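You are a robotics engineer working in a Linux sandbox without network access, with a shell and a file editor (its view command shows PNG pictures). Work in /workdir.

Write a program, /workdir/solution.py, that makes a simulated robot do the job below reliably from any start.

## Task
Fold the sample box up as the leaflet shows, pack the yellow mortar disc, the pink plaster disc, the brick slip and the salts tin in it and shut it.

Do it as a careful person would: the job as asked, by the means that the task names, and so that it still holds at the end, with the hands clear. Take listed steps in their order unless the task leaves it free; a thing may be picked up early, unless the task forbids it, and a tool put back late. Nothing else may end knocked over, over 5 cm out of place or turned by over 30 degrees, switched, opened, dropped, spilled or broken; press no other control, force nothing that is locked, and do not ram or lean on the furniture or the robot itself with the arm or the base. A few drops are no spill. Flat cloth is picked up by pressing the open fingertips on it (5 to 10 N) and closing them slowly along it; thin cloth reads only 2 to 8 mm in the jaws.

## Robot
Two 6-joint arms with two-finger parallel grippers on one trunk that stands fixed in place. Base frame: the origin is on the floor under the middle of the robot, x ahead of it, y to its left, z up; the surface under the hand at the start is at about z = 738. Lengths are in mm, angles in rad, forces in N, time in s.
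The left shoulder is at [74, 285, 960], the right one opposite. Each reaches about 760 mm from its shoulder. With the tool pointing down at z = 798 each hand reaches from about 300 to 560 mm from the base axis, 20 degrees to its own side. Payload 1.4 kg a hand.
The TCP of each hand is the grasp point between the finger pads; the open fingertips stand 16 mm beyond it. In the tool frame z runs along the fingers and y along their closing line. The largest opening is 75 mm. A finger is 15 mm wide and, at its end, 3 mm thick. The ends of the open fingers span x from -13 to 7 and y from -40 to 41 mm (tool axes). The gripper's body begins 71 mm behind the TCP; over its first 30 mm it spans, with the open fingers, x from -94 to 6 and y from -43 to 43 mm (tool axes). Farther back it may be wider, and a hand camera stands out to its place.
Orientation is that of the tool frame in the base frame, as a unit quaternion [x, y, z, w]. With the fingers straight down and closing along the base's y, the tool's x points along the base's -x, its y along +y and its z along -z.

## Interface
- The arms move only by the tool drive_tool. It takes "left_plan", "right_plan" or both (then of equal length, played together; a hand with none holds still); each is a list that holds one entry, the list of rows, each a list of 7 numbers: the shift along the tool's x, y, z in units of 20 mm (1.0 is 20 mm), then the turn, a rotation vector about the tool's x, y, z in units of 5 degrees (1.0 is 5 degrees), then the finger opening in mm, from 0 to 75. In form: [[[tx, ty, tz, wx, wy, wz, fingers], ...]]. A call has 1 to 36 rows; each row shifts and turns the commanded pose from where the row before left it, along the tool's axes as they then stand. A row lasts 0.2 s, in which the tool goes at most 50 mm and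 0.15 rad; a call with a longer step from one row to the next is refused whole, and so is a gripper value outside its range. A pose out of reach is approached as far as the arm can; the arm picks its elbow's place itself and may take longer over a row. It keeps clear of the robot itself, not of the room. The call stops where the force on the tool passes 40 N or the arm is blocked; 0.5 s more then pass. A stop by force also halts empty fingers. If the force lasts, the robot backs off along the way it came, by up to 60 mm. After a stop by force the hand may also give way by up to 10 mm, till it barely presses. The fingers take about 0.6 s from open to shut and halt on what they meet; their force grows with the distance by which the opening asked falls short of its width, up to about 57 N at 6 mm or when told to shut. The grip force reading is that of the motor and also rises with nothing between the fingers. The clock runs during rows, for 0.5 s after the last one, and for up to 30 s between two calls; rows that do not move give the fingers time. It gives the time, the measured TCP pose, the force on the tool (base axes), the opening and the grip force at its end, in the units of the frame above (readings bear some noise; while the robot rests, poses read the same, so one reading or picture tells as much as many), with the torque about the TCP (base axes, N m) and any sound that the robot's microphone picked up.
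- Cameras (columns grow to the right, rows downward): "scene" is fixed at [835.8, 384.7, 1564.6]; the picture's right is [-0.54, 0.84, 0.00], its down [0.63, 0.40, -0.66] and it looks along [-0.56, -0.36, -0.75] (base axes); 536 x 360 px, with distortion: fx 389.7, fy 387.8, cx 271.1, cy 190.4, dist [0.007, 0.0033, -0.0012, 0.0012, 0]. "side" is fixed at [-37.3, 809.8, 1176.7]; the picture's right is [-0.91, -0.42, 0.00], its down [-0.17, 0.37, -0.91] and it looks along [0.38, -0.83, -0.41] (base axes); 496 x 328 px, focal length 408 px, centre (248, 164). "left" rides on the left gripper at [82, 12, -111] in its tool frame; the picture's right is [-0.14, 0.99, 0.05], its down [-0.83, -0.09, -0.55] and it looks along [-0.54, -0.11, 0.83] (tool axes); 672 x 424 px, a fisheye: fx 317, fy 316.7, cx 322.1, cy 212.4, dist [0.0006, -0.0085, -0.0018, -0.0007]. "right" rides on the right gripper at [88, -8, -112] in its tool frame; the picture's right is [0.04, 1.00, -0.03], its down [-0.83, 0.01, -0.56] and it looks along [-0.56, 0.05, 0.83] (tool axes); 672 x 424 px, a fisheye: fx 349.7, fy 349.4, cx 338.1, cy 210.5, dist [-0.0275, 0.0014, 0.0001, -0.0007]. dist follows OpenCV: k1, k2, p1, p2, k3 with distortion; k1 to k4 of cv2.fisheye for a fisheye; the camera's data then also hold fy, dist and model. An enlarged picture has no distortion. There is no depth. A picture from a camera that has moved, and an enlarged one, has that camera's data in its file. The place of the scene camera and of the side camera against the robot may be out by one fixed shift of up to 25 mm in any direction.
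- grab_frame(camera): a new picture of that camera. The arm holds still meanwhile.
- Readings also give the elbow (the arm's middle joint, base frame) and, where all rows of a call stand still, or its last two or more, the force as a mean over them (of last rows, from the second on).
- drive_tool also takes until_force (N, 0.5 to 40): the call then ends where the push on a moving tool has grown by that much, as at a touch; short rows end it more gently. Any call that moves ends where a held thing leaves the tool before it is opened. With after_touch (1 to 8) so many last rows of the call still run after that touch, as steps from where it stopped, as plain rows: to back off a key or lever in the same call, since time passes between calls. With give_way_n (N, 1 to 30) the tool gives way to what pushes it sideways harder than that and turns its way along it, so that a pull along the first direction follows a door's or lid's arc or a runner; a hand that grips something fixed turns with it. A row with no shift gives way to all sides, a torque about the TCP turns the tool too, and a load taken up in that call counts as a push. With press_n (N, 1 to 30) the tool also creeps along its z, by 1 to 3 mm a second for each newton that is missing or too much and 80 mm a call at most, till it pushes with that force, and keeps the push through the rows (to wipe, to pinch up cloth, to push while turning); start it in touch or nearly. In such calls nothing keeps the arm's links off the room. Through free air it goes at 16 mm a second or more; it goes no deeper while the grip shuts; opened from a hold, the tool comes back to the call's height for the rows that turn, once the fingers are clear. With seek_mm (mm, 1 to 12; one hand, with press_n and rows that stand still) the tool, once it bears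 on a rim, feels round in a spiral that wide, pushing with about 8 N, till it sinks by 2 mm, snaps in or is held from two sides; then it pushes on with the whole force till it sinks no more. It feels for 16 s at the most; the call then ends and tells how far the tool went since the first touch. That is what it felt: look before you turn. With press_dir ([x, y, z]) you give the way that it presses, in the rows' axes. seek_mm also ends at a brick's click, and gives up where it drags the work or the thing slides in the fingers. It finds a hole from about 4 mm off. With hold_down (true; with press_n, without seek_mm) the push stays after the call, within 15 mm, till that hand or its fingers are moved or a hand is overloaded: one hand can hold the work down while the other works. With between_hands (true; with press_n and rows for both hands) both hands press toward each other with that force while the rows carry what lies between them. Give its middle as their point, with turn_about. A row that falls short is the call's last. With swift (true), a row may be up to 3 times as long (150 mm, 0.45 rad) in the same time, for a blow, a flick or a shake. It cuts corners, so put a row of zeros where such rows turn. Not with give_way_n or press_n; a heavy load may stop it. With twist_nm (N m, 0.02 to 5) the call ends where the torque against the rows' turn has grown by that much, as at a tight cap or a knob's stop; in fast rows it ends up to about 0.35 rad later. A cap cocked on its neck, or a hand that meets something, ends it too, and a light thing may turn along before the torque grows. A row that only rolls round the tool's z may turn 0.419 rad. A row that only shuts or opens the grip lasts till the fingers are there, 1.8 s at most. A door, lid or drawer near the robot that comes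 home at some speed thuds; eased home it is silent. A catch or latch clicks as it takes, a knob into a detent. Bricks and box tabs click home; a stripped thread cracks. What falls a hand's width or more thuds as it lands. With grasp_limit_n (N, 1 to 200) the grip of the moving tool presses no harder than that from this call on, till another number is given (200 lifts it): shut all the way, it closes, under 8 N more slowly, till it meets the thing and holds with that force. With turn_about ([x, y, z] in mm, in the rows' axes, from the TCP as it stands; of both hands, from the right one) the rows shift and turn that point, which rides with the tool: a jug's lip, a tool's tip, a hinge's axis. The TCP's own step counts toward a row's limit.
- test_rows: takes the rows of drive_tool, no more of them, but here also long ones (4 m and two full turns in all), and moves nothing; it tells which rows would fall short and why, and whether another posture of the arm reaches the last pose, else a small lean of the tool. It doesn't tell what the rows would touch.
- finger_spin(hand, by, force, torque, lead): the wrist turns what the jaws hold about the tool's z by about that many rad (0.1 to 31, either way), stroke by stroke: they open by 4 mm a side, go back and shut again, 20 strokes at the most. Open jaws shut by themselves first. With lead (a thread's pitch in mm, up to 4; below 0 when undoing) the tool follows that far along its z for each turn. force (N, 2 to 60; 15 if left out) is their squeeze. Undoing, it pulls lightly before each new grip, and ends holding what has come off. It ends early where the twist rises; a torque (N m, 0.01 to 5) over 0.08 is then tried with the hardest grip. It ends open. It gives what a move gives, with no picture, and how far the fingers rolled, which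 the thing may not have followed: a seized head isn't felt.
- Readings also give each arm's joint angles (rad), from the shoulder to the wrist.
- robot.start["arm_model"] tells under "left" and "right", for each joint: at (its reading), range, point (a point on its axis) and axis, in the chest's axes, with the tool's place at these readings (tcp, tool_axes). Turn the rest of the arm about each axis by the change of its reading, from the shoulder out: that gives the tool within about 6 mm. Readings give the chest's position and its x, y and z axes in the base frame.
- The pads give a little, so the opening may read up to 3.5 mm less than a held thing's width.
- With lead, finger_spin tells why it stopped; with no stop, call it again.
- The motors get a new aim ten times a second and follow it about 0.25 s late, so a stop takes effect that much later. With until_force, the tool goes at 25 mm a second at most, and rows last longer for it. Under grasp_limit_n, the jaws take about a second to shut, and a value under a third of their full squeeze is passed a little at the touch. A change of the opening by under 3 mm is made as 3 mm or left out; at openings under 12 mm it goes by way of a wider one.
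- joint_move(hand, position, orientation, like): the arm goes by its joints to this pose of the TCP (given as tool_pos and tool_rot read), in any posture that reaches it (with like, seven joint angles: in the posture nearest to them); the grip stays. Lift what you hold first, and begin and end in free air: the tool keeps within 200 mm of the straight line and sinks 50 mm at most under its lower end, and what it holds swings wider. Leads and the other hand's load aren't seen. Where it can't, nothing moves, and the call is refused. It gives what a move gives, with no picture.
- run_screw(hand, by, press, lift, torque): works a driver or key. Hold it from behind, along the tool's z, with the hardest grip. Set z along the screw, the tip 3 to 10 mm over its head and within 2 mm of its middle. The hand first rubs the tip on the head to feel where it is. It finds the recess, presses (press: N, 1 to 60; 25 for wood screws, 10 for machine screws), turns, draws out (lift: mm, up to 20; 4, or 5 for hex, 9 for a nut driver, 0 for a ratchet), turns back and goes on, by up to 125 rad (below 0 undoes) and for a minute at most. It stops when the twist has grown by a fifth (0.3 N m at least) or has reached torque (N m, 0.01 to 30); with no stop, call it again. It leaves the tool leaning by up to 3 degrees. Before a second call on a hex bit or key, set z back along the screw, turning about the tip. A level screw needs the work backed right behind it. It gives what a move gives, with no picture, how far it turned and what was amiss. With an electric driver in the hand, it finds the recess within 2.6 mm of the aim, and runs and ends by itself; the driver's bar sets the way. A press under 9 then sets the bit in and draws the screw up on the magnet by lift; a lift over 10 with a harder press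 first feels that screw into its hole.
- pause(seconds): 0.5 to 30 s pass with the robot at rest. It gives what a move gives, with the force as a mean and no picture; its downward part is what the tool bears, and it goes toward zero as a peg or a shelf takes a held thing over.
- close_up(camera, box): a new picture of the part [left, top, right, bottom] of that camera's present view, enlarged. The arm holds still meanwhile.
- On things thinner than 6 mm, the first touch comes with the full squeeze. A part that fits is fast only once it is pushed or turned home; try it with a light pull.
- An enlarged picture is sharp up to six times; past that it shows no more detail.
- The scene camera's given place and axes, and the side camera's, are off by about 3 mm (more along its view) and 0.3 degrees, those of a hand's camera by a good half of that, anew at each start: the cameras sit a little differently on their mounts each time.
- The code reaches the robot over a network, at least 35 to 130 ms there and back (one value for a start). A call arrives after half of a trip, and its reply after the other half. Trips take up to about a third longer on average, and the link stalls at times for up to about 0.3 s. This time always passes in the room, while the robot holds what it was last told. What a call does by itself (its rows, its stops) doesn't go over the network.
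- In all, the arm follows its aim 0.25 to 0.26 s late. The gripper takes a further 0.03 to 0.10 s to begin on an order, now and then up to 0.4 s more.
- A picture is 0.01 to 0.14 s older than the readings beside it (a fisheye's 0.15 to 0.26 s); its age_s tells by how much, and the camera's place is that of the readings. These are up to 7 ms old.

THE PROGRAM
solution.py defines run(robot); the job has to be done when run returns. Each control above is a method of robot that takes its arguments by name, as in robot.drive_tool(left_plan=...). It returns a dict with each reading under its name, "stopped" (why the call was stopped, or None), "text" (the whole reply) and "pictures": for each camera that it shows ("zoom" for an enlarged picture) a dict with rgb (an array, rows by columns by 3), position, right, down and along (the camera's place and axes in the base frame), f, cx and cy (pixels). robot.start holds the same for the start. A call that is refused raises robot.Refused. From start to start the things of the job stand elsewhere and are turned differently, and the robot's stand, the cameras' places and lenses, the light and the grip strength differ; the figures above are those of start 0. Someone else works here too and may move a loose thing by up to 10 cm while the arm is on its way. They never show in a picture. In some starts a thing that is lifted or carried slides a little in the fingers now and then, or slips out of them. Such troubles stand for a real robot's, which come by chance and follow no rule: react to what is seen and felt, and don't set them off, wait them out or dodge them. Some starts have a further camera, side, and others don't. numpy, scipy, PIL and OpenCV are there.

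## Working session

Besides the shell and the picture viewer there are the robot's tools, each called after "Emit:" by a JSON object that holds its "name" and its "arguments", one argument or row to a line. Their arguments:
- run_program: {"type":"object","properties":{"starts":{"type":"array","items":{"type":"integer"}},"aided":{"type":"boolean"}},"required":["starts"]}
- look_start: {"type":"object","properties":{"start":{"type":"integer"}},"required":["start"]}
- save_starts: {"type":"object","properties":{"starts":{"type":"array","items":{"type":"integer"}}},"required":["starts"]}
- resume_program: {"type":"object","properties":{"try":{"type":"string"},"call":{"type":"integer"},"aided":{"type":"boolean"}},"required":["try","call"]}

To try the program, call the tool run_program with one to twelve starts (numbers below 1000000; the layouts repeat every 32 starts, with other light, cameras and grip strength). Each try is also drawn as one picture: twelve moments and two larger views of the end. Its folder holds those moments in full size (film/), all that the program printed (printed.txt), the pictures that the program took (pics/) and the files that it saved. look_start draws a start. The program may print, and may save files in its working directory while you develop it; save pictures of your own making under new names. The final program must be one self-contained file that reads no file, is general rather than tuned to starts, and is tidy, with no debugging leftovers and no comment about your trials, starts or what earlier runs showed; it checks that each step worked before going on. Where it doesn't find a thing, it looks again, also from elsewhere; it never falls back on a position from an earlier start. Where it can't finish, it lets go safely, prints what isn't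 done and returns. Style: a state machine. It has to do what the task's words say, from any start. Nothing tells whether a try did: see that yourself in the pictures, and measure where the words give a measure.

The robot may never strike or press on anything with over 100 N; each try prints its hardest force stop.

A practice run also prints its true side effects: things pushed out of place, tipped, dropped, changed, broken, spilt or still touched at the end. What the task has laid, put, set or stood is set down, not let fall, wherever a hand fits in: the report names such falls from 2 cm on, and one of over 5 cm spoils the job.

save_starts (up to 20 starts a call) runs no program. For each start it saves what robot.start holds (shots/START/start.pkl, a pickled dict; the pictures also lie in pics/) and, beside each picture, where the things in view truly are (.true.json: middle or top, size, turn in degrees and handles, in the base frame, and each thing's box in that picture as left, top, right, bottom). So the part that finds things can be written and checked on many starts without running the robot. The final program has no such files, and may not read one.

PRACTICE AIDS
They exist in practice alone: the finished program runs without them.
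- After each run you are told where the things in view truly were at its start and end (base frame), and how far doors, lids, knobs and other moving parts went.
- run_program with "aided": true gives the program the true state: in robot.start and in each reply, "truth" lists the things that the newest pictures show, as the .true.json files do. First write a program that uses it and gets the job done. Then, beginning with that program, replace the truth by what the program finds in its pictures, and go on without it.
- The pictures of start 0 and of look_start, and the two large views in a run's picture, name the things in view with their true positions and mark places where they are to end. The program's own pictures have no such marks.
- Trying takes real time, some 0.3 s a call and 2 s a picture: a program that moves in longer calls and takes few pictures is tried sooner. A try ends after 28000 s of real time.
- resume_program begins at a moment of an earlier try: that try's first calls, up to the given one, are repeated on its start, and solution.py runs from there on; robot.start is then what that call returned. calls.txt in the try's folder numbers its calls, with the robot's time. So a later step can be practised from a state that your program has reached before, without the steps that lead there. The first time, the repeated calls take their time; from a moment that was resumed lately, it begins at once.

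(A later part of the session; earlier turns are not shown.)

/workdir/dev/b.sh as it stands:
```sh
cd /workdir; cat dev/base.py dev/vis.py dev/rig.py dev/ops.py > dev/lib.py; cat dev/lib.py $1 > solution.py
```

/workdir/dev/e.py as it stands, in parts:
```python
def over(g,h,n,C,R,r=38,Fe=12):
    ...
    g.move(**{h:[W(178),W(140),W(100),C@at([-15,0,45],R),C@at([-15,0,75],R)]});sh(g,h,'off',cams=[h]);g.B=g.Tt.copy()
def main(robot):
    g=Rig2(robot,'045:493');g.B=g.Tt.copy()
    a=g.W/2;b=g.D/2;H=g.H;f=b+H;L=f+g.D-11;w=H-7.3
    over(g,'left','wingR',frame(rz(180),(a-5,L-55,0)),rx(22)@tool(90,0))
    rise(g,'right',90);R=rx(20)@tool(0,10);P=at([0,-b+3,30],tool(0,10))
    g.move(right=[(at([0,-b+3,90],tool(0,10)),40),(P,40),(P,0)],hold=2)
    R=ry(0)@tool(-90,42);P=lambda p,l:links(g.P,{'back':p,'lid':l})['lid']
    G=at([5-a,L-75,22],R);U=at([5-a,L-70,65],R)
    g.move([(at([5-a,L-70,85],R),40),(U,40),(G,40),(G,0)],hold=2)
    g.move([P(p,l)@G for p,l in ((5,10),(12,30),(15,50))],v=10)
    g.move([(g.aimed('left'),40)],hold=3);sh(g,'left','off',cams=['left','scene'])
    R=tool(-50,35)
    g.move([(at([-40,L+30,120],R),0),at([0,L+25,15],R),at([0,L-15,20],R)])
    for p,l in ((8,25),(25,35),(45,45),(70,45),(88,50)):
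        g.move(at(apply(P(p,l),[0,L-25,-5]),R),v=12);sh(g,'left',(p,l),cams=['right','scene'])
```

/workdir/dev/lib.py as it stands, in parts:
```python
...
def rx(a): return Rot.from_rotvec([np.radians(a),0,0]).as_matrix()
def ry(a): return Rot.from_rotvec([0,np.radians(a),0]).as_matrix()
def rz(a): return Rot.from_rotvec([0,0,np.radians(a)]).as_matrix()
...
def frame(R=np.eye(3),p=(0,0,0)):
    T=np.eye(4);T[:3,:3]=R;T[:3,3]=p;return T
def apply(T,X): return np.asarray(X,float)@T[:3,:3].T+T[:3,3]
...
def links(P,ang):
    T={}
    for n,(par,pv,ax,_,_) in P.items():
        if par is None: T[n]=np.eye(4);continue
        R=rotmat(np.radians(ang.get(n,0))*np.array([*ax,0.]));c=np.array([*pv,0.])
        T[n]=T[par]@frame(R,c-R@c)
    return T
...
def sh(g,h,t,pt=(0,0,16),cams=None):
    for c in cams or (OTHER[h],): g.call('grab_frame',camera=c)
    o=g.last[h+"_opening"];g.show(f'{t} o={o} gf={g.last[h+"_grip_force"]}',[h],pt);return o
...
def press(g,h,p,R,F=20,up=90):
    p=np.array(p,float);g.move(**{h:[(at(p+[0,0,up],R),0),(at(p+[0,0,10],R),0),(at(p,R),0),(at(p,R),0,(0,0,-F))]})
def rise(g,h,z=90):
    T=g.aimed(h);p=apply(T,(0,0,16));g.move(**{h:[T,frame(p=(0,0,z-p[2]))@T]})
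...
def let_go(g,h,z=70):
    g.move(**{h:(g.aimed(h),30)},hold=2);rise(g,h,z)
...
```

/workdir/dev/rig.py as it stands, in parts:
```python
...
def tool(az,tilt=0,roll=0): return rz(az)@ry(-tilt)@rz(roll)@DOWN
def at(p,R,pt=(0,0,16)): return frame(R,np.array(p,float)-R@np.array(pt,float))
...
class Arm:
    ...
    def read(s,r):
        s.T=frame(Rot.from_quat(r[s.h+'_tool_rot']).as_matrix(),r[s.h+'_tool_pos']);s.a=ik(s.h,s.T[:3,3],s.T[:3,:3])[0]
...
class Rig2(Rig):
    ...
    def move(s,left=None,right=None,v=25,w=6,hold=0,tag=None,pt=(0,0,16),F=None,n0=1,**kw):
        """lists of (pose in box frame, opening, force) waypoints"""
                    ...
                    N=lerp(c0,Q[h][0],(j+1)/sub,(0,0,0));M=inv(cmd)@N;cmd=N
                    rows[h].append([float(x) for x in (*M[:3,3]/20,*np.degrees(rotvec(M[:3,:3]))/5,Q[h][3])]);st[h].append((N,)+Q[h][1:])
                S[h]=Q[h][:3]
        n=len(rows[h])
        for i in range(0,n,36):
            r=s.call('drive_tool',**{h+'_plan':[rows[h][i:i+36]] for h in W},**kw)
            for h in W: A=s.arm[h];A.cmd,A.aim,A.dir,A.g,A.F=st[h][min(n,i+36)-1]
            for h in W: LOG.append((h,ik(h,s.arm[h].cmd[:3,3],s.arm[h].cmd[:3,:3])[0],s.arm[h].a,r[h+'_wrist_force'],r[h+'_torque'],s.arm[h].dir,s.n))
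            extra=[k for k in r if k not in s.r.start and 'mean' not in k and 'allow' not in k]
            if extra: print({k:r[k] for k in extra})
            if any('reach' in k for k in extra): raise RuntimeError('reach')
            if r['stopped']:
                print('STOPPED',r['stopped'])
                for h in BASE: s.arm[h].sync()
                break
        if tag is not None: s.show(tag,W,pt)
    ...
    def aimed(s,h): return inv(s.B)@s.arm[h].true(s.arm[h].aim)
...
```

```bash
cd /workdir; cat dev/vis.py dev/ops.py; cat dev/dry.py
```

```text
from scipy.ndimage import map_coordinates
from scipy.optimize import least_squares
def frame(R=np.eye(3),p=(0,0,0)):
    T=np.eye(4);T[:3,:3]=R;T[:3,3]=p;return T
def apply(T,X): return np.asarray(X,float)@T[:3,:3].T+T[:3,3]
inv=np.linalg.inv
def panels(W,D,H):
    a,b=W/2,D/2;P={}
    def sym(pts): return pts+[(-x,y) for x,y in pts[::-1]]
    P['floor']=(None,None,None,sym([(a,-b),(a,b)]),[])
    f=b+H;i=f+7;e=i+H-2.4;t=0.6*(a-8);tw=0.09*W;L=f+D-11;w=H-7.3
    P['front']=('floor',(0,-b),(-1,0),sym([(a,-b),(a+1,-f)]),[0,2])
    P['top']=('front',(0,-f),(-1,0),sym([(a-3,-f),(a-3.5,-i)]),[0,2])
    P['inner']=('top',(0,-i),(-1,0),sym([(a-3.5,-i),(a-6.5,-e),(t+tw+1,-e),(t+tw-1,-e-3),(t-tw+1,-e-3),(t-tw-1,-e)]),range(11))
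    P['back']=('floor',(0,b),(1,0),sym([(a,b),(a,f)]),[0,2])
    P['lid']=('back',(0,f),(1,0),sym([(a-4,f),(a-4,L)]),[])
    P['flap']=('lid',(0,L),(1,0),sym([(a-9,L),(a-21,L+w+1)]),[0,1,2])
    fe=b-3.5+0.27*W+8;be=b+H+2.5 if H<52 else b+54.5
    for n,s in (('L',-1),('R',1)):
        m=lambda pts:[(s*x,y) for x,y in pts]
        P['side'+n]=('floor',(s*a,0),(0,-s),m([(a,3.5-b),(a+H,3.5-b),(a+H,b-3.5),(a,b-3.5)]),[1])
        for k,d,l in (('fear',-1,fe),('bear',1,be)):
            P[k+n]=('side'+n,(0,d*(b-3.5)),(d,0),m([(a+3,d*(b-3.5)),(a+3,d*l),(a+H-11.5,d*l),(a+H-1.5,d*(l-20)),(a+H-1.5,d*(b-3.5))]),[0,1,2,3])
        P['wing'+n]=('lid',(s*(a-5),0),(0,-s),m([(a-5,f+5),(a-5+.2*w,f+6.5),(a-5+.43*w,f+13),(a-5+.6*w,f+23),(a-5+.8*w,f+37),(a-5+w,f+54),(a-5+w,L-23),(a-5,L-5.5)]),range(7))
    return P
def links(P,ang):
    T={}
    for n,(par,pv,ax,_,_) in P.items():
        if par is None: T[n]=np.eye(4);continue
        R=rotmat(np.radians(ang.get(n,0))*np.array([*ax,0.]));c=np.array([*pv,0.])
        T[n]=T[par]@frame(R,c-R@c)
    return T
def cam_frame(p): return frame(np.array([p['right'],p['down'],p['along']]).T,p['position'])
def with_frame(p,T):
    q=dict(p);q['right'],q['down'],q['along']=T[:3,:3].T;q['position']=T[:3,3];return q
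def edge_points(P,T,eye,names=None,step=6):
    X=[];O=[];N=[]
    for n,(par,pv,ax,poly,free) in P.items():
        if names is not None and n not in names: continue
        poly=np.array(poly);e=apply(inv(T[n]),eye);z=1.5*np.sign(e[2])
        area=np.sum(poly[:,0]*np.roll(poly[:,1],-1)-poly[:,1]*np.roll(poly[:,0],-1))
        for k in free:
            A,B=poly[k],poly[(k+1)%len(poly)];l=np.linalg.norm(B-A);m=int(l/step)
            o=np.array([(B-A)[1],-(B-A)[0]])/l*np.sign(area)
            for j in range(m):
                q=A+(B-A)*(j+.5)/m;X.append(apply(T[n],[*q,z]));O.append(np.stack([T[n][:3,:3]@[*o,0],T[n][:3,:3]@[*(B-A)/l,0]]));N.append(n)
    X=np.array(X);O=np.array(O);N=np.array(N);vis=np.ones(len(X),bool)
    for n,(par,pv,ax,poly,free) in P.items():
        Ti=inv(T[n]);e=apply(Ti,eye);Y=apply(Ti,X)
        cr=(Y[:,2]*e[2]<0)&(np.abs(Y[:,2])>1.6)
        for k in np.nonzero(cr&vis)[0]:
            q=Y[k]+(e-Y[k])*Y[k,2]/(Y[k,2]-e[2])
            if cv2.pointPolygonTest(np.array(poly,np.float32),(float(q[0]),float(q[1])),True)>-3: vis[k]=False
    return X[vis],O[vis],N[vis]
def match_edges(p,X,O,rng):
    if 'lb' not in p: p['lb']=cv2.GaussianBlur(p['rgb'][...,2].astype(np.float32),(0,0),0.7)
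    B=p['lb'];h,w=B.shape
    u=project(p,X);t=project(p,X+O[:,1]*.5)-u;t/=np.linalg.norm(t,axis=1,keepdims=True)+1e-9
    n=np.stack([t[:,1],-t[:,0]],1);n*=np.sign(np.sum(n*(project(p,X+O[:,0]*.5)-u),1))[:,None]
    s=np.arange(-rng-2,rng+2.01,.5);Q=u[:,None]+s[None,:,None]*n[:,None]
    I=map_coordinates(B,[Q[...,1],Q[...,0]],order=1,mode='nearest')
    white=np.percentile(B,90)
    G=(I[:,2:-6]-I[:,6:-2]);G=G*(I[:,:-8]>.5*white);ss=s[4:-4]
    k=np.argmax(G*np.exp(-.5*(ss/rng)**2),1);r=np.arange(len(u));k=np.clip(k,1,len(ss)-2)
    g0,g1,g2=G[r,k-1],G[r,k],G[r,k+1];d=ss[k]+.5*np.clip(.5*(g0-g2)/np.minimum(g0-2*g1+g2,-1e-6),-1,1)
    m=u+d[:,None]*n
    c=(X-p['position']);cs=c@p['along']/np.linalg.norm(c,axis=1)
    inside=(u[:,0]>4)&(u[:,0]<w-5)&(u[:,1]>4)&(u[:,1]<h-5)&(cs>.52)
    if 'dark' not in p:
        p['dark']=cv2.dilate(cv2.morphologyEx((p['rgb'].max(2)<.36*white).astype(np.uint8),cv2.MORPH_OPEN,np.ones((7,7))),np.ones((9,9)))
    mi=np.clip(m,0,[w-1,h-1]).astype(int);inside&=p['dark'][mi[:,1],mi[:,0]]==0
    return m,n,inside&(g1>.1*white),inside
def fit_cam(p,Tb,P,ang={},names=None,pivot=None,ranges=(30,20,12,8,5,3,3),prior=(8,4)):
    """true camera frame given the box frame"""
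    T={n:Tb@t for n,t in links(P,ang).items()};C0=cam_frame(p);x=np.zeros(6)
    pv=C0[:3,3] if pivot is None else np.array(pivot)
    def corr(x): R=rotmat(np.radians(x[3:]));return frame(R,pv-R@pv+x[:3])
    match_edges(p,np.zeros((1,3)),np.ones((1,2,3)),3)
    for rng in ranges:
        q=with_frame(p,corr(x)@C0);X,O,N=edge_points(P,T,q['position'],names)
        m,n,ok,ins=match_edges(q,X,O,rng)
        f=lambda x:np.r_[np.sum((project(with_frame(p,corr(x)@C0),X[ok])-m[ok])*n[ok],1),x[:3]/prior[0],x[3:]/prior[1]]
        x=least_squares(f,x,loss='cauchy',f_scale=max(.7,rng/5)).x
    r=f(x)[:-6]
    return x,corr(x),(int((abs(r)<1).sum()),int(ins.sum()),round(float(np.median(abs(r))),2) if len(r) else 9)
def draw(p,Tb,P,ang={},col=(0,255,0),im=None):
    im=p['rgb'].copy() if im is None else im
    for n,t in links(P,ang).items():
        poly=np.array(P[n][3]);poly=np.vstack([poly,poly[:1]]);pts=np.vstack([np.linspace(A,B,8) for A,B in zip(poly[:-1],poly[1:])])
        X=apply(Tb@t,np.c_[pts,np.full(len(pts),1.5)])
        cv2.polylines(im,[np.clip(project(p,X)*16,-1e6,1e6).astype(np.int32)],False,col,1,cv2.LINE_AA,4)
    return im
NAMES={'left side':'sideL','right side':'sideR','left front ear':'fearL','right front ear':'fearR','left back ear':'bearL','right back ear':'bearR','front wall':'front','wall top':'top','inner wall':'inner','back wall':'back','lid':'lid','lid flap':'flap','left lid wing':'wingL','right lid wing':'wingR'}
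def true_angles(tr): return {NAMES[t['name'][11:]]:t['now'] for t in tr if t['name'][11:] in NAMES}
OTHER={'left':'right','right':'left'}
def sh(g,h,t,pt=(0,0,16),cams=None):
    for c in cams or (OTHER[h],): g.call('grab_frame',camera=c)
    o=g.last[h+"_opening"];g.show(f'{t} o={o} gf={g.last[h+"_grip_force"]}',[h],pt);return o
def pinch_up(g,h,C,s,lean,w,tmax=32,cams=None,N=25,d=9):
    """C: crease frame, x towards the parent. s=+1: tool y along x"""
    R=rx(lean)@tool(-90*s,0);o0=min(75,w+d+14);o=w+d
    def T(o,t,d,z=1.5): return C@at([d,0,z],ry(t)@R,(0,s*o/2,16))
    p=lambda o:(0,s*o/2,16)
    d0=o0-w-4
    g.move(**{h:[(T(o0,-2.5,d0,80),o0),(T(o0,-2.5,d0,35),o0)]},grasp_limit_n=200);g.look(h)
    g.move(**{h:[T(o0,-2.5,d0,8),T(o0,-2.5,d0),(T(o0,-2.5,d0),o0,(0,0,-5))]},pt=p(30))
    g.move(**{h:[(T(o,-2.8,d+1),o,(0,0,-5))]},pt=p(30),n0=2);sh(g,h,'touch',p(o),cams)
    g.move(**{h:[(T(o,-2,d),o,(0,0,-N))]},pt=p(o));sh(g,h,'press',p(o),cams)
    g.move(**{h:[(T(o,t,d),0) for t in (-2,-1.5,-1,0,3,10,20,tmax)]},F=(0,0,-N),pt=p(o-15),w=4,grasp_limit_n=12);o=sh(g,h,'lift',p(52),cams)
    g.move(**{h:[(T(o,tmax,d),0,(0,0,-14)),(T(75,tmax,d),75,(0,0,-3)),(T(75,20,d,6),75)]},pt=p(60),grasp_limit_n=12)
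    g.move(**{h:(T(75,0,d,8),75)},grasp_limit_n=200);sh(g,h,'open',p(75),cams);g.B=g.Tt.copy()
def press(g,h,p,R,F=20,up=90):
    p=np.array(p,float);g.move(**{h:[(at(p+[0,0,up],R),0),(at(p+[0,0,10],R),0),(at(p,R),0),(at(p,R),0,(0,0,-F))]})
def rise(g,h,z=90):
    T=g.aimed(h);p=apply(T,(0,0,16));g.move(**{h:[T,frame(p=(0,0,z-p[2]))@T]})
def ear(g,h,n,R,t0=-40,t1=135,F=1.5):
    a=g.W/2;b=g.D/2;H=g.H;sx=1 if n[-1]=='R' else -1;sy=1 if n[0]=='b' else -1
    def E(th,dz=0,F=0):
        T=links(g.P,{'sideL':90,'sideR':90,n:th})[n];return (at(apply(T,[sx*(a+H-26),sy*(b-3.5+38),-7])+[0,0,dz],R),0,T[:3,2]*F)
    g.move(**{h:[E(t0,45)]});g.look(h);g.move(**{h:E(t0)})
    g.move(**{h:[E(t,0,1) for t in range(t0+20,130,15)]+[E(t1,0,F)]},v=12,hold=5);sh(g,h,n,cams=[h])
    g.move(**{h:[E(t1),E(110),E(80),E(60),E(60,60)]});sh(g,h,'off',cams=[h]);g.B=g.Tt.copy()
def hold_side(g,h,sx,y,R,z=25):
    a=g.W/2
    g.move(**{h:(at([sx*a,y,70],R),50)});g.look(h)
    g.move(**{h:[(at([sx*a,y,z],R),40),(at([sx*a,y,z],R),0)]},hold=2)
def let_go(g,h,z=70):
    g.move(**{h:(g.aimed(h),30)},hold=2);rise(g,h,z)
def fold(g,h,n,C,s,lean,w,end=178,Fe=10,wait=3):
    pinch_up(g,h,C,s,lean,w,cams=[h]);R=rx(lean)@tool(-90*s,0)
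    o=40;f=(0,-s*o/2,16);u=10
    def W(th,on=1):
        if th<=90: q=ry(th)@[-w,0,-1.5]-[0,0,u];F=ry(th)@[4,0,2] if th<60 else [2,0,0]
        else: q=ry(th)@[u-w,0,-1.5];F=ry(th)@[0,0,3 if th<end else Fe]
        return (C@at(q,R,f),o,C[:3,:3]@F*on)
    g.move(**{h:[(C@at([-w-8,0,22],R,f),o),C@at([-w-8,0,0],R,f),C@at([-w+4,0,0],R,f)]},pt=f,v=8)
    g.move(**{h:[W(t) for t in (14,22,30,40,50,60,75,90,105,120,135,150,165,end)]},pt=f,v=8);g.call('pause',seconds=wait);sh(g,h,n,f,cams=[h])
    g.move(**{h:[W(end,0),W(140,0),W(100,0),C@at([-25,0,45],R,f),C@at([-25,0,75],R,f)]},pt=f);sh(g,h,'off',cams=[h]);g.B=g.Tt.copy()
def pinch_up(g,h,C,s,lean,w,tmax=34,cams=None,N=26,d=None):
    R=rx(lean)@tool(-90*s,0);d=d or min(11,(75-w)/2);o0=min(75,w+d+8);o=w+d
    def T(o,t,d,z=1.5): return C@at([d,0,z],ry(t)@R,(0,s*o/2,16))
    p=lambda o:(0,s*o/2,16)
    g.move(**{h:[(T(o0,-2.5,d,80),o0),(T(o0,-2.5,d,35),o0)]},grasp_limit_n=200);g.look(h)
    g.move(**{h:[T(o0,-2.5,d,8),T(o0,-2.5,d),(T(o0,-2.5,d),o0,(0,0,-5)),(T(o0,-2.5,d),o0,(0,0,-N))]},pt=p(25));sh(g,h,'press',p(o0),cams)
    g.move(**{h:[(T(o,-2.8,d),0,(0,0,-N))]},pt=p(25),n0=3,hold=3,grasp_limit_n=16);o=sh(g,h,'shut',p(o),cams)
    g.move(**{h:[(T(o-t/6,t,d),0) for t in (-2,0,3,10,20,tmax)]},F=(0,0,-N),pt=p(o-15),w=4);o=sh(g,h,'lift',p(o-6),cams)
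    g.move(**{h:[(T(o,tmax,d),0,(0,0,-14)),(T(75,tmax,d),75,(0,0,-3)),(T(75,20,d,6),75)]},pt=p(60))
    g.move(**{h:(T(75,0,d,8),75)},grasp_limit_n=200);sh(g,h,'open',p(75),cams);g.B=g.Tt.copy()
def resync(g,h):
    A=g.arm[h];T=A.T.copy();r=g.call('joint_move',hand=h,position=[float(x) for x in T[:3,3]],orientation=[float(x) for x in Rot.from_matrix(T[:3,:3]).as_quat()],like=g.last[h+'_joint angles'])
    print('resync',A.T[:3,3]-T[:3,3],[l for l in r['text'].split('\n') if not l.startswith(('left','right','chest'))]);A.sync();A.cmd=T
def arc(g,h,n,C,s,lean,w,end=178,Fe=12,wait=10):
    R=rx(lean)@tool(-90*s,0);o=75;f=(0,-s*o/2,16);u=10
    g.move(**{h:[(C@at([-w-8,0,8],R,f),o),(C@at([-w-8,0,-1],R,f),o,(0,0,-2)),(C@at([-w+1,0,-1],R,f),o,C[:3,:3]@[4,0,0])]},pt=f,v=8)
    log=[]
    for i in range(16):
        p=apply(inv(C),g.pos(h,f));c=u if p[0]<-1 else 0
        th=np.degrees(np.arctan2(p[2]+c,-p[0]));r=np.hypot(p[2]+c,p[0]);log.append((int(th),int(r)))
        if th>end-25: break
        if not c: r=np.clip(r,w-18,w-10)
        t=th+18;q=ry(t)@[-r,0,0]-[0,0,c];F=ry(t)@[np.interp(t,[40,80],[5,0]),0,3]
        g.move(**{h:(C@at(q,R,f),o,C[:3,:3]@F)},pt=f,v=6)
    print(log)
    W=lambda t,F=0:(C@at(ry(t)@[-r,0,-1.5],R,f),o,C[:3,:3]@ry(t)@[0,0,F])
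    g.move(**{h:[W(end-5,3),W(end,Fe)]},pt=f,v=8);g.call('pause',seconds=wait);sh(g,h,n,f,cams=[h])
    g.move(**{h:[W(end),W(140),W(100),C@at([-15,0,45],R,f),C@at([-15,0,75],R,f)]},pt=f);sh(g,h,'off',cams=[h]);g.B=g.Tt.copy()
import sys,pickle,runpy,numpy as np,io,contextlib
M=runpy.run_path('/workdir/solution.py');globals().update({k:M[k] for k in ('frame','Rot','rotmat')})
class Fake:
    class Refused(Exception): pass
    def __init__(s,ck):
        d=M['ckload'](ck);s.start=dict(d['last']);s.start['pictures']=d['cams'];s.cmd={h:a['cmd'] for h,a in d['arm'].items()};s.st=dict(s.start);s.t=0
    def drive_tool(s,**kw):
        for h in s.cmd:
            for r in kw.get(h+'_plan',[[]])[0]:
                assert np.linalg.norm(r[:3])*20<=50 and np.linalg.norm(r[3:6])*5<=8.59 and 0<=r[6]<=75,r
                s.cmd[h]=s.cmd[h]@frame(rotmat(np.radians(r[3:6])*5),np.array(r[:3])*20);s.st[h+'_opening']=max(55,r[6])
            s.st[h+'_tool_pos']=list(s.cmd[h][:3,3]);s.st[h+'_tool_rot']=list(Rot.from_matrix(s.cmd[h][:3,:3]).as_quat())
        return dict(s.st)
    def pause(s,**kw): return dict(s.st)
    grab_frame=close_up=pause
G=M['main'].__globals__
G['Rig2'].look=lambda s,h,fix=True:s.arm[h].true()
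G['Rig2'].save=lambda s,n:None
o=io.StringIO()
try:
    with contextlib.redirect_stdout(o): M['main'](Fake(sys.argv[1]))
    print('dry ok', *[l for l in o.getvalue().split('\n') if 'WARN' in l],sep='\n')
except Exception:
    print(o.getvalue()[-150:]);import traceback;print(traceback.format_exc()[-500:])
```

Emit:
{"name": "resume_program", "arguments": {
  "try": "045_start0",
  "call": 493,
  "aided": true
}}

```text
start 0: the program ran to its end; ended at 1009 s after 17 calls; force stops 1, the hardest at 40 N; side effects: post box front is still touched; post box inner is still touched; picture: runs/046_start0/film.png
truly, at the start (base frame, mm): sample box middle [411.0, 42.0, 740.0], turned 15.0 degrees; yellow mortar disc middle [455.0, -254.0, 747.0], turned 60.0 degrees; sample box inside top [411.0, 44.0, 741.0], turned 15.0 degrees; pink plaster disc middle [247.0, -174.0, 747.0], turned -177.0 degrees; brick slip middle [371.0, -262.0, 747.0], turned 89.0 degrees; salts tin middle [307.0, -386.0, 748.0], turned 97.0 degrees; sample box left side middle [290.0, 10.0, 740.0], turned to 0.0 degrees (shut 90.0, open 0.0); sample box left back ear middle [261.0, 122.0, 740.0], turned to 0.0 degrees (shut 90.0, open 0.0); sample box left front ear middle [319.0, -101.0, 740.0], turned to -0.0 degrees (shut 90.0, open 0.0); sample box back wall middle [381.0, 156.0, 740.0], turned to -0.0 degrees (shut 90.0, open 0.0); sample box front wall middle [441.0, -71.0, 740.0], turned to -0.0 degrees (shut 90.0, open 0.0); sample box left lid wing middle [241.0, 239.0, 740.0], turned to 0.0 degrees (shut 90.0, open 0.0); sample box wall top middle [449.0, -102.0, 740.0], turned to -0.0 degrees (shut 90.0, open 0.0); sample box inner wall middle [457.0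, -132.0, 740.0], turned to -0.0 degrees (shut 90.0, open 0.0); sample box lid middle [353.0, 264.0, 740.0], turned to 0.0 degrees (shut 90.0, open 0.0); sample box right side middle [533.0, 74.0, 740.0], turned to 0.0 degrees (shut 90.0, open 0.0)
truly, at the end (base frame, mm): sample box middle [442.0, -75.0, 740.0], turned 20.0 degrees; yellow mortar disc middle [455.0, -254.0, 747.0], turned 60.0 degrees; sample box inside top [441.0, -73.0, 741.0], turned 20.0 degrees; pink plaster disc middle [247.0, -174.0, 747.0], turned -177.0 degrees; brick slip middle [371.0, -262.0, 747.0], turned 89.0 degrees; salts tin middle [307.0, -386.0, 748.0], turned 97.0 degrees; sample box wall top middle [471.0, -155.0, 796.0], turned to 78.3 degrees (shut 90.0, open 0.0); sample box inner wall middle [470.0, -153.0, 769.0], turned to 102.0 degrees (shut 90.0, open 0.0); sample box front wall middle [472.0, -159.0, 768.0], turned to 90.4 degrees (shut 90.0, open 0.0); sample box lid flap middle [342.0, 204.0, 806.0], turned to 103.1 degrees (shut 90.0, open 0.0); sample box left front ear middle [408.0, -178.0, 767.0], turned to 90.0 degrees (shut 90.0, open 0.0); sample box right front ear middle [535.0, -133.0, 768.0], turned to 90.0 degrees (shut 90.0, open 0.0); sample box left side middle [351.0, -108.0, 768.0], turned to 90.7 degrees (shut 90.0, open 0.0); sample box lid middle [365.0, 138.0, 763.0], turned to 15.8 degrees (shut 90.0, open 0.0); sample box right side middle [534.0, -42.0, 768.0], turned to 89.9 degrees (shut 90.0, open 0.0); sample box left lid wing middle [279.0, 105.0, 785.0], turned to 91.0 degrees (shut 90.0, open 0.0)
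truly, parts that move: sample box left side turns from 90 (shut) to 0 (open) degrees: 0 at the start, 0 to 91.3 on the way, 90.7 at the end; sample box left back ear turns from 90 (shut) to 0 (open) degrees: 0 at the start, 0 to 76.4 on the way, 73.1 at the end; sample box left front ear turns from 90 (shut) to 0 (open) degrees: -0 at the start, -0 to 90 on the way, 90 at the end; sample box back wall turns from 90 (shut) to 0 (open) degrees: -0 at the start, -0 to 5.1 on the way, -0 at the end; sample box front wall turns from 90 (shut) to 0 (open) degrees: -0 at the start, -0 to 90.4 on the way, 90.4 at the end; sample box left lid wing turns from 90 (shut) to 0 (open) degrees: 0 at the start, 0 to 172 on the way, 91 at the end; sample box wall top turns from 90 (shut) to 0 (open) degrees: -0 at the start, -0 to 78.7 on the way, 78.3 at the end; sample box inner wall turns from 90 (shut) to 0 (open) degrees: -0 at the start, -0 to 102 on the way, 102 at the end
{'stops so far': '1, the hardest at 40 N', 'stopped in row 5 (left hand)': 'the force on the tool passed its limit at 40 N (the readings are from after the stop); the commanded pose is now the measured one'}
STOPPED stopped in row 5 (left hand): the force on the tool passed its limit at 40 N (the readings are from after the stop); the commanded pose is now the measured one
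(42, 31){'stops so far': '1, the hardest at 40 N'}
(74, 28){'stops so far': '1, the hardest at 40 N'}
(125, 37){'stops so far': '1, the hardest at 40 N'}
(152, 41){'stops so far': '1, the hardest at 40 N'}
500 wingR o=0.0 gf=41.3: l[44.9 265.6 -2.1] e[-9.3 8.8 -7.5] F[0.2 -1.3 -14.2] box[-4 -12 0] 15/0 bearR=64 wingR=75
{'stops so far': '1, the hardest at 40 N'}
502 off o=0.0 gf=41.2: l[103.3 258.7 68.6] e[-3.7 1.9 -6.4] F[-0.7 0.5 4.9] box[-4 -12 0] 15/0 wingR=68
{'stops so far': '1, the hardest at 40 N'}
{'stops so far': '1, the hardest at 40 N'}
{'stops so far': '1, the hardest at 40 N'}
{'stops so far': '1, the hardest at 40 N'}
{'stops so far': '1, the hardest at 40 N'}
509 off o=40.3 gf=0.1: l[-93.1 162.6 107.1] e[-1.1 0.7 -0. ] F[0.3 -0.2 0.2] wingL=91 top=78 inner=102 lid=16
{'left hand out of reach, approached as far as the arm can': "row 15 (row 15: the arm would meet the robot's body; short by 17.0 mm and 0.0 rad)", 'stops so far': '1, the hardest at 40 N'}
ERR reach
```

View /workdir/runs/046_start0/film.png

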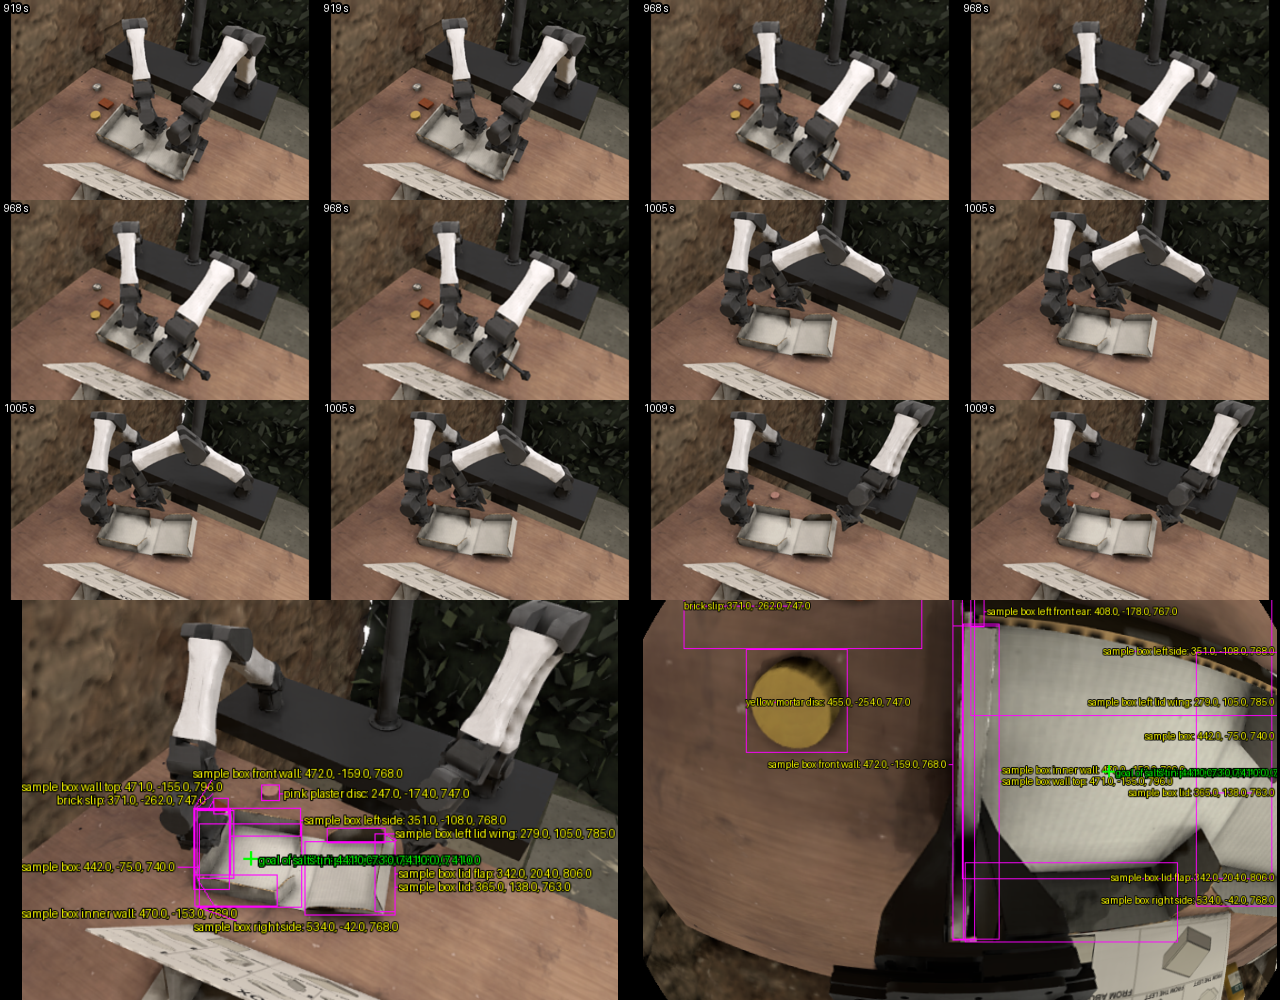

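```bash
cd /workdir; python3 - <<'E'
s=open('dev/e.py').read()
s=s[:s.index('def main')]+'''def handle(g,dx=0):
    b=g.D/2;P=at([0,-b+3,28],tool(0,10))
    g.move(right=[(at([0,-b+3,90],tool(0,10)),40),(P,40),(P,0)],hold=2)
    if dx: g.move(right=frame(p=(dx,0,0))@P,v=10);sh(g,'right','drag',cams=['scene']);g.B=g.Tt.copy()
def main(robot):
    g=Rig2(robot,'045:493');g.B=g.Tt.copy()
    a=g.W/2;b=g.D/2;H=g.H;f=b+H;L=f+g.D-11;w=H-7.3
    rise(g,'left',110);rise(g,'right',90);handle(g,-45);let_go(g,'right',90)
    press(g,'right',(0,f-25,1.5),tool(90,41))
    over(g,'left','wingR',frame(rz(180),(a-5,L-55,0)),rx(22)@tool(90,0))
    rise(g,'right',90);rise(g,'left',110);handle(g,40)
    R=ry(0)@tool(-90,42);P=lambda p,l:links(g.P,{'back':p,'lid':l})['lid']
    G=at([5-a,L-75,22],R);U=at([5-a,L-70,65],R)
    g.move([(at([5-a,L-70,85],R),40),(U,40),(G,40),(G,0)],hold=2)
    g.move([P(p,l)@G for p,l in ((5,10),(12,30),(15,50))],v=10)
    g.move([(g.aimed('left'),40)],hold=3);sh(g,'left','off',cams=['left','scene'])
    R=tool(-50,35)
    g.move([at([-60,L-100,160],tool(-90,20)),(at([20,L+40,140],R),0),at([20,L+30,15],R),at([20,L-15,20],R)])
    for p,l in ((8,25),(25,35),(45,40),(65,40),(85,45)):
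        g.move(at(apply(P(p,l),[20,L-35,-5]),R),v=12);sh(g,'left',(p,l),cams=['right','scene'])
    let_go(g,'right',70);g.move(right=at([0,-b-90,110],tool(40,25)))
    for p,l in ((87,60),(87,70),(88,80),(89,86)):
        g.move(at(apply(P(p,l),[20,L-45,-3]),tool(-55,40)),v=12);sh(g,'left',(p,l),cams=['right','scene'])
'''
open('dev/e.py','w').write(s)
E
sed -i "s/and 'allow' not in k\]/and 'allow' not in k and 'so far' not in k]/" dev/rig.py
sh dev/b.sh dev/e.py; python3 dev/dry.py 045:493
```

```text
dry ok
```

Emit:
{"name": "resume_program", "arguments": {
  "try": "045_start0",
  "call": 493,
  "aided": true
}}

```text
start 0: the program ran to its end; ended at 1064 s after 67 calls; force stops 0; side effects: post box lid is still touched; picture: runs/047_start0/film.png
truly, at the start (base frame, mm): sample box middle [411.0, 42.0, 740.0], turned 15.0 degrees; yellow mortar disc middle [455.0, -254.0, 747.0], turned 60.0 degrees; sample box inside top [411.0, 44.0, 741.0], turned 15.0 degrees; pink plaster disc middle [247.0, -174.0, 747.0], turned -177.0 degrees; brick slip middle [371.0, -262.0, 747.0], turned 89.0 degrees; salts tin middle [307.0, -386.0, 748.0], turned 97.0 degrees; sample box left side middle [290.0, 10.0, 740.0], turned to 0.0 degrees (shut 90.0, open 0.0); sample box left back ear middle [261.0, 122.0, 740.0], turned to 0.0 degrees (shut 90.0, open 0.0); sample box left front ear middle [319.0, -101.0, 740.0], turned to -0.0 degrees (shut 90.0, open 0.0); sample box back wall middle [381.0, 156.0, 740.0], turned to -0.0 degrees (shut 90.0, open 0.0); sample box front wall middle [441.0, -71.0, 740.0], turned to -0.0 degrees (shut 90.0, open 0.0); sample box left lid wing middle [241.0, 239.0, 740.0], turned to 0.0 degrees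 (shut 90.0, open 0.0); sample box wall top middle [449.0, -102.0, 740.0], turned to -0.0 degrees (shut 90.0, open 0.0); sample box inner wall middle [457.0, -132.0, 740.0], turned to -0.0 degrees (shut 90.0, open 0.0); sample box lid middle [353.0, 264.0, 740.0], turned to 0.0 degrees (shut 90.0, open 0.0); sample box right side middle [533.0, 74.0, 740.0], turned to 0.0 degrees (shut 90.0, open 0.0)
truly, at the end (base frame, mm): sample box middle [442.0, -197.0, 740.0], turned -11.0 degrees; yellow mortar disc middle [444.0, -314.0, 747.0], turned 52.0 degrees; sample box inside top [442.0, -196.0, 741.0], turned -11.0 degrees; pink plaster disc middle [247.0, -174.0, 747.0], turned -177.0 degrees; brick slip middle [359.0, -307.0, 747.0], turned 79.0 degrees; sample box lid middle [466.0, -79.0, 837.0], turned to 88.4 degrees (shut 90.0, open 0.0); sample box back wall middle [465.0, -83.0, 748.0], turned to 16.8 degrees (shut 90.0, open 0.0); sample box right lid wing middle [547.0, -118.0, 835.0], turned to 103.5 degrees (shut 90.0, open 0.0); sample box wall top middle [425.0, -282.0, 796.0], turned to 80.8 degrees (shut 90.0, open 0.0); sample box left lid wing middle [375.0, -83.0, 835.0], turned to 103.5 degrees (shut 90.0, open 0.0); sample box lid flap middle [457.0, -121.0, 907.0], turned to 103.0 degrees (shut 90.0, open 0.0); sample box right back ear middle [525.0, -129.0, 768.0], turned to 94.8 degrees (shut 90.0, open 0.0); sample box left back ear middle [391.0, -102.0, 768.0], turned to 95.0 degrees (shut 90.0, open 0.0); sample box inner wall middle [425.0, -278.0, 769.0], turned to 98.3 degrees (shut 90.0, open 0.0); sample box front wall middle [424.0, -285.0, 768.0], turned to 89.6 degrees (shut 90.0, open 0.0); sample box right front ear middle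 [491.0, -295.0, 768.0], turned to 89.6 degrees (shut 90.0, open 0.0)
truly, parts that move: sample box left side turns from 90 (shut) to 0 (open) degrees: 0 at the start, 0 to 91.3 on the way, 89.5 at the end; sample box left back ear turns from 90 (shut) to 0 (open) degrees: 0 at the start, 0 to 95.1 on the way, 95 at the end; sample box left front ear turns from 90 (shut) to 0 (open) degrees: -0 at the start, -0 to 90 on the way, 89.6 at the end; sample box back wall turns from 90 (shut) to 0 (open) degrees: -0 at the start, -0.9 to 16.8 on the way, 16.8 at the end; sample box front wall turns from 90 (shut) to 0 (open) degrees: -0 at the start, -0 to 90.5 on the way, 89.6 at the end; sample box left lid wing turns from 90 (shut) to 0 (open) degrees: 0 at the start, 0 to 112.1 on the way, 103.5 at the end; sample box wall top turns from 90 (shut) to 0 (open) degrees: -0 at the start, -0 to 81.1 on the way, 80.8 at the end; sample box inner wall turns from 90 (shut) to 0 (open) degrees: -0 at the start, -0 to 101.3 on the way, 98.3 at the end
498 drag o=8.7 gf=56.8: r[-43.2 -85. 27.1] e[1.8 1. -0.9] F[0.4 0.1 -0.7] box[-42 8 0] -0/0 inner=101
(61, 32)(83, 32)(99, 33)(104, 30)(107, 29)(109, 28)(109, 28)(111, 28)(112, 28)(112, 28)(112, 28)(112, 28)517 wingR o=0.0 gf=41.3: l[70.8 260.5 2.8] e[16.7 3.7 -2.5] F[-2. -0.8 -11.8] wingR=172
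519 off o=0.0 gf=41.1: l[105.2 258.2 70.3] e[-1.8 1.4 -4.7] F[-0.2 0.2 3.3] wingR=103
524 drag o=8.7 gf=57.1: r[40.1 -85.4 27.9] e[0.1 0.6 -0.1] F[-0.1 -0. -0.2] box[39 9 0] 1/0 inner=101
529 off o=40.3 gf=0.1: l[-93.7 166.1 106.3] e[-1.7 4.3 -0.8] F[0.2 -1.9 3.5] box[1 -2 0] -0/0 wingL=91 lid=16
533 (8, 25) o=0.0 gf=43.1: l[29.1 275.8 75.6] e[9.1 18.2 0.2] F[-1.2 -3.2 -0. ] box[3 -10 0] -1/0 lid=37
536 (25, 35) o=0.0 gf=42.8: l[28.3 215.1 134.6] e[8.3 5.2 -0.7] F[-3.6 0.7 4.3] box[3 -10 0] -1/0 lid=57
539 (45, 40) o=0.0 gf=43.1: l[19.9 150.6 165.9] e[-0.1 5.7 -4.6] F[-0.9 -0.2 0.8] box[3 -10 0] -0/0 lid=79
542 (65, 40) o=0.0 gf=43.7: l[21.9 105.3 171.3] e[1.9 22.1 -8.1] F[-0.5 -3.4 -0.2] box[5 -15 0] -1/0 lid=91
545 (85, 45) o=0.0 gf=43.5: l[39.2 77.5 166.2] e[19.2 64.6 6.3] F[0.1 -11. -6.1] box[13 -37 0] -5/0 wingL=90 top=81 inner=99 bearR=80
551 (87, 60) o=0.0 gf=42.9: l[28.3 -4.3 128.2] e[8.3 4.4 3.5] F[0.1 -2.8 -3.2] box[-8 -117 0] -13/0 bearL=77 back=15 wingL=103 inner=98 lid=88 bearR=84
554 (87, 70) o=0.0 gf=43.5: l[27.3 -14.7 109.5] e[7.3 4.5 3.4] F[-0.1 -1.9 -1.8] box[-12 -131 0] -15/0 bearL=83 bearR=82
557 (88, 80) o=0.0 gf=43.3: l[31.3 -27.1 94.8] e[11.3 0.6 10.8] F[0.5 -2.5 -3.5] box[-13 -142 0] -17/0 bearL=89 bearR=88
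560 (89, 86) o=0.0 gf=42.8: l[32.3 -32. 79.7] e[12.3 -0.7 10.3] F[0.7 -2.6 -4. ] box[-14 -148 0] -17/0 bearL=95 back=17 bearR=95
```

```bash
cd /workdir; cp dev/e.py dev/e_over.py; cat > dev/e.py <<'E'
def main(robot):
    g=Rig2(robot,'047:524');g.B=g.Tt.copy()
    a=g.W/2;b=g.D/2;H=g.H;f=b+H;L=f+g.D-11;w=H-7.3
    R=ry(0)@tool(-90,42);P=lambda p,l:links(g.P,{'back':p,'lid':l})['lid']
    G=at([5-a,f+70,22],R);U=at([5-a,f+75,65],R)
    g.move([(at([5-a,f+75,85],R),40),(U,40),(G,40),(G,0)],hold=2)
    for ps in ((5,15),(30,45),(60,75)):
        g.move([P(p,0)@G for p in ps],v=10);sh(g,'left',ps,cams=['right','scene'])
    g.move([(g.aimed('left'),40)],hold=3);sh(g,'left','off',cams=['right','scene'])
    R=tool(-50,35)
    g.move([at([-60,f,200],tool(-90,0)),at([-60,L-60,200],tool(-90,20)),(at([20,L+30,180],R),0),at([20,L+25,30],R),at([20,L-25,30],R)])
    for p,l in ((30,0),(50,0),(70,0),(88,0),(90,20),(90,40),(90,55)):
        g.move(at(apply(P(p,l),[20,L-45,-5]),R),v=12);sh(g,'left',(p,l),cams=['right','scene'])
    let_go(g,'right',70);g.move(right=at([0,-b-90,110],tool(40,25)))
    for p,l in ((90,65),(90,75),(90,85)):
        g.move(at(apply(P(p,l),[20,L-45,-3]),tool(-55,40)),v=12);sh(g,'left',(p,l),cams=['right','scene'])
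E
sh dev/b.sh dev/e.py; python3 dev/dry.py 047:524
```

```text
 15) o=55 gf=41.2: l[-89.3 203.6 58.3] e[2.7 -1.3 4.5] F[-0. -0. 0.] 
531 (30, 45) o=55 gf=41.2: l[-92.5 162.8 103.3] e[-0.5 0.5 -1.2] F[-0. -0. 0.] 

t',ps,cams=['right','scene'])
    ~~~~~~^^^^^^^^^^^^^^^^^^^^^^^^^^^^^
  File "/workdir/solution.py", line 264, in move
    if min(m,(c-LO).min(),(HI-c).min())<0.005: raise RuntimeError(f'unreachable {h} {apply(inv(s.B)@T,(0,0,16))} {np.degrees(c)} {m}')
                                               ^^^^^^^^^^^^^^^^^^^^^^^^^^^^^^^^^^^^^^^^^^^^^^^^^^^^^^^^^^^^^^^^^^^^^^^^^^^^^^^^^^^^^^^
RuntimeError: unreachable left [-92.  116.6 123.6] [-51.6  55.7 -32.8  88.5  12.6  27.4] -0.030043446394620865
```

Emit:
{"name": "resume_program", "arguments": {
  "try": "047_start0",
  "call": 524,
  "aided": true
}}

```text
start 0: the program ran to its end; ended at 1035 s after 7 calls; force stops 0; side effects: post box front is still touched; post box inner is still touched; post box left dust is still touched; picture: runs/048_start0/film.png
truly, at the start (base frame, mm): sample box middle [411.0, 42.0, 740.0], turned 15.0 degrees; yellow mortar disc middle [455.0, -254.0, 747.0], turned 60.0 degrees; sample box inside top [411.0, 44.0, 741.0], turned 15.0 degrees; pink plaster disc middle [247.0, -174.0, 747.0], turned -177.0 degrees; brick slip middle [371.0, -262.0, 747.0], turned 89.0 degrees; salts tin middle [307.0, -386.0, 748.0], turned 97.0 degrees; sample box left side middle [290.0, 10.0, 740.0], turned to 0.0 degrees (shut 90.0, open 0.0); sample box left back ear middle [261.0, 122.0, 740.0], turned to 0.0 degrees (shut 90.0, open 0.0); sample box left front ear middle [319.0, -101.0, 740.0], turned to -0.0 degrees (shut 90.0, open 0.0); sample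 box back wall middle [381.0, 156.0, 740.0], turned to -0.0 degrees (shut 90.0, open 0.0); sample box front wall middle [441.0, -71.0, 740.0], turned to -0.0 degrees (shut 90.0, open 0.0); sample box left lid wing middle [241.0, 239.0, 740.0], turned to 0.0 degrees (shut 90.0, open 0.0); sample box wall top middle [449.0, -102.0, 740.0], turned to -0.0 degrees (shut 90.0, open 0.0); sample box inner wall middle [457.0, -132.0, 740.0], turned to -0.0 degrees (shut 90.0, open 0.0); sample box lid middle [353.0, 264.0, 740.0], turned to 0.0 degrees (shut 90.0, open 0.0); sample box right side middle [533.0, 74.0, 740.0], turned to 0.0 degrees (shut 90.0, open 0.0)
truly, at the end (base frame, mm): sample box middle [439.0, -46.0, 747.0], turned 6.0 degrees; yellow mortar disc middle [455.0, -254.0, 747.0], turned 60.0 degrees; sample box inside top [439.0, -44.0, 749.0], turned 6.0 degrees; pink plaster disc middle [247.0, -174.0, 747.0], turned -177.0 degrees; brick slip middle [371.0, -262.0, 747.0], turned 89.0 degrees; sample box left lid wing middle [327.0, 129.0, 846.0], turned to 90.1 degrees (shut 90.0, open 0.0); sample box wall top middle [449.0, -135.0, 797.0], turned to 80.5 degrees (shut 90.0, open 0.0); sample box inner wall middle [448.0, -130.0, 770.0], turned to 99.9 degrees (shut 90.0, open 0.0); sample box front wall middle [449.0, -136.0, 769.0], turned to 90.4 degrees (shut 90.0, open 0.0); sample box left front ear middle [382.0, -141.0, 769.0], turned to 90.0 degrees (shut 90.0, open 0.0); sample box lid middle [417.0, 153.0, 828.0], turned to 36.8 degrees (shut 90.0, open 0.0); sample box left back ear middle [360.0, 38.0, 783.0], turned to 73.5 degrees (shut 90.0, open 0.0); sample box lid flap middle [414.0, 188.0, 902.0], turned to 103.3 degrees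 (shut 90.0, open 0.0); sample box left side middle [343.0, -59.0, 776.0], turned to 90.2 degrees (shut 90.0, open 0.0); sample box right side middle [536.0, -37.0, 774.0], turned to 89.7 degrees (shut 90.0, open 0.0); sample box back wall middle [426.0, 70.0, 759.0], turned to 7.2 degrees (shut 90.0, open 0.0)
truly, parts that move: sample box left side turns from 90 (shut) to 0 (open) degrees: 0 at the start, 0 to 91.3 on the way, 90.2 at the end; sample box left back ear turns from 90 (shut) to 0 (open) degrees: 0 at the start, 0 to 73.5 on the way, 73.5 at the end; sample box left front ear turns from 90 (shut) to 0 (open) degrees: -0 at the start, -0 to 90 on the way, 90 at the end; sample box back wall turns from 90 (shut) to 0 (open) degrees: -0 at the start, -0 to 7.2 on the way, 7.2 at the end; sample box front wall turns from 90 (shut) to 0 (open) degrees: -0 at the start, -0 to 90.4 on the way, 90.4 at the end; sample box left lid wing turns from 90 (shut) to 0 (open) degrees: 0 at the start, 0 to 103.3 on the way, 90.1 at the end; sample box wall top turns from 90 (shut) to 0 (open) degrees: -0 at the start, -0 to 80.5 on the way, 80.5 at the end; sample box inner wall turns from 90 (shut) to 0 (open) degrees: -0 at the start, -0 to 101.3 on the way, 99.9 at the end
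528 (5, 15) o=2.3 gf=57.2: l[-93.2 208.3 50. ] e[-1.2 3.5 -3.8] F[-0.7 0.9 3.8] box[0 0 1] -0/1 back=6 wingL=90 lid=9
531 (30, 45) o=2.3 gf=57.1: l[-95.9 178.8 97.3] e[-3.9 16.4 -7.2] F[-0.7 -2.9 6.4] box[-1 2 7] -0/4 back=7 top=80 inner=100 lid=37
ERR unreachable left [-92.  116.6 123.6] [-51.6  55.7 -32.8  88.5  12.6  27.4] -0.030043446394620865
```

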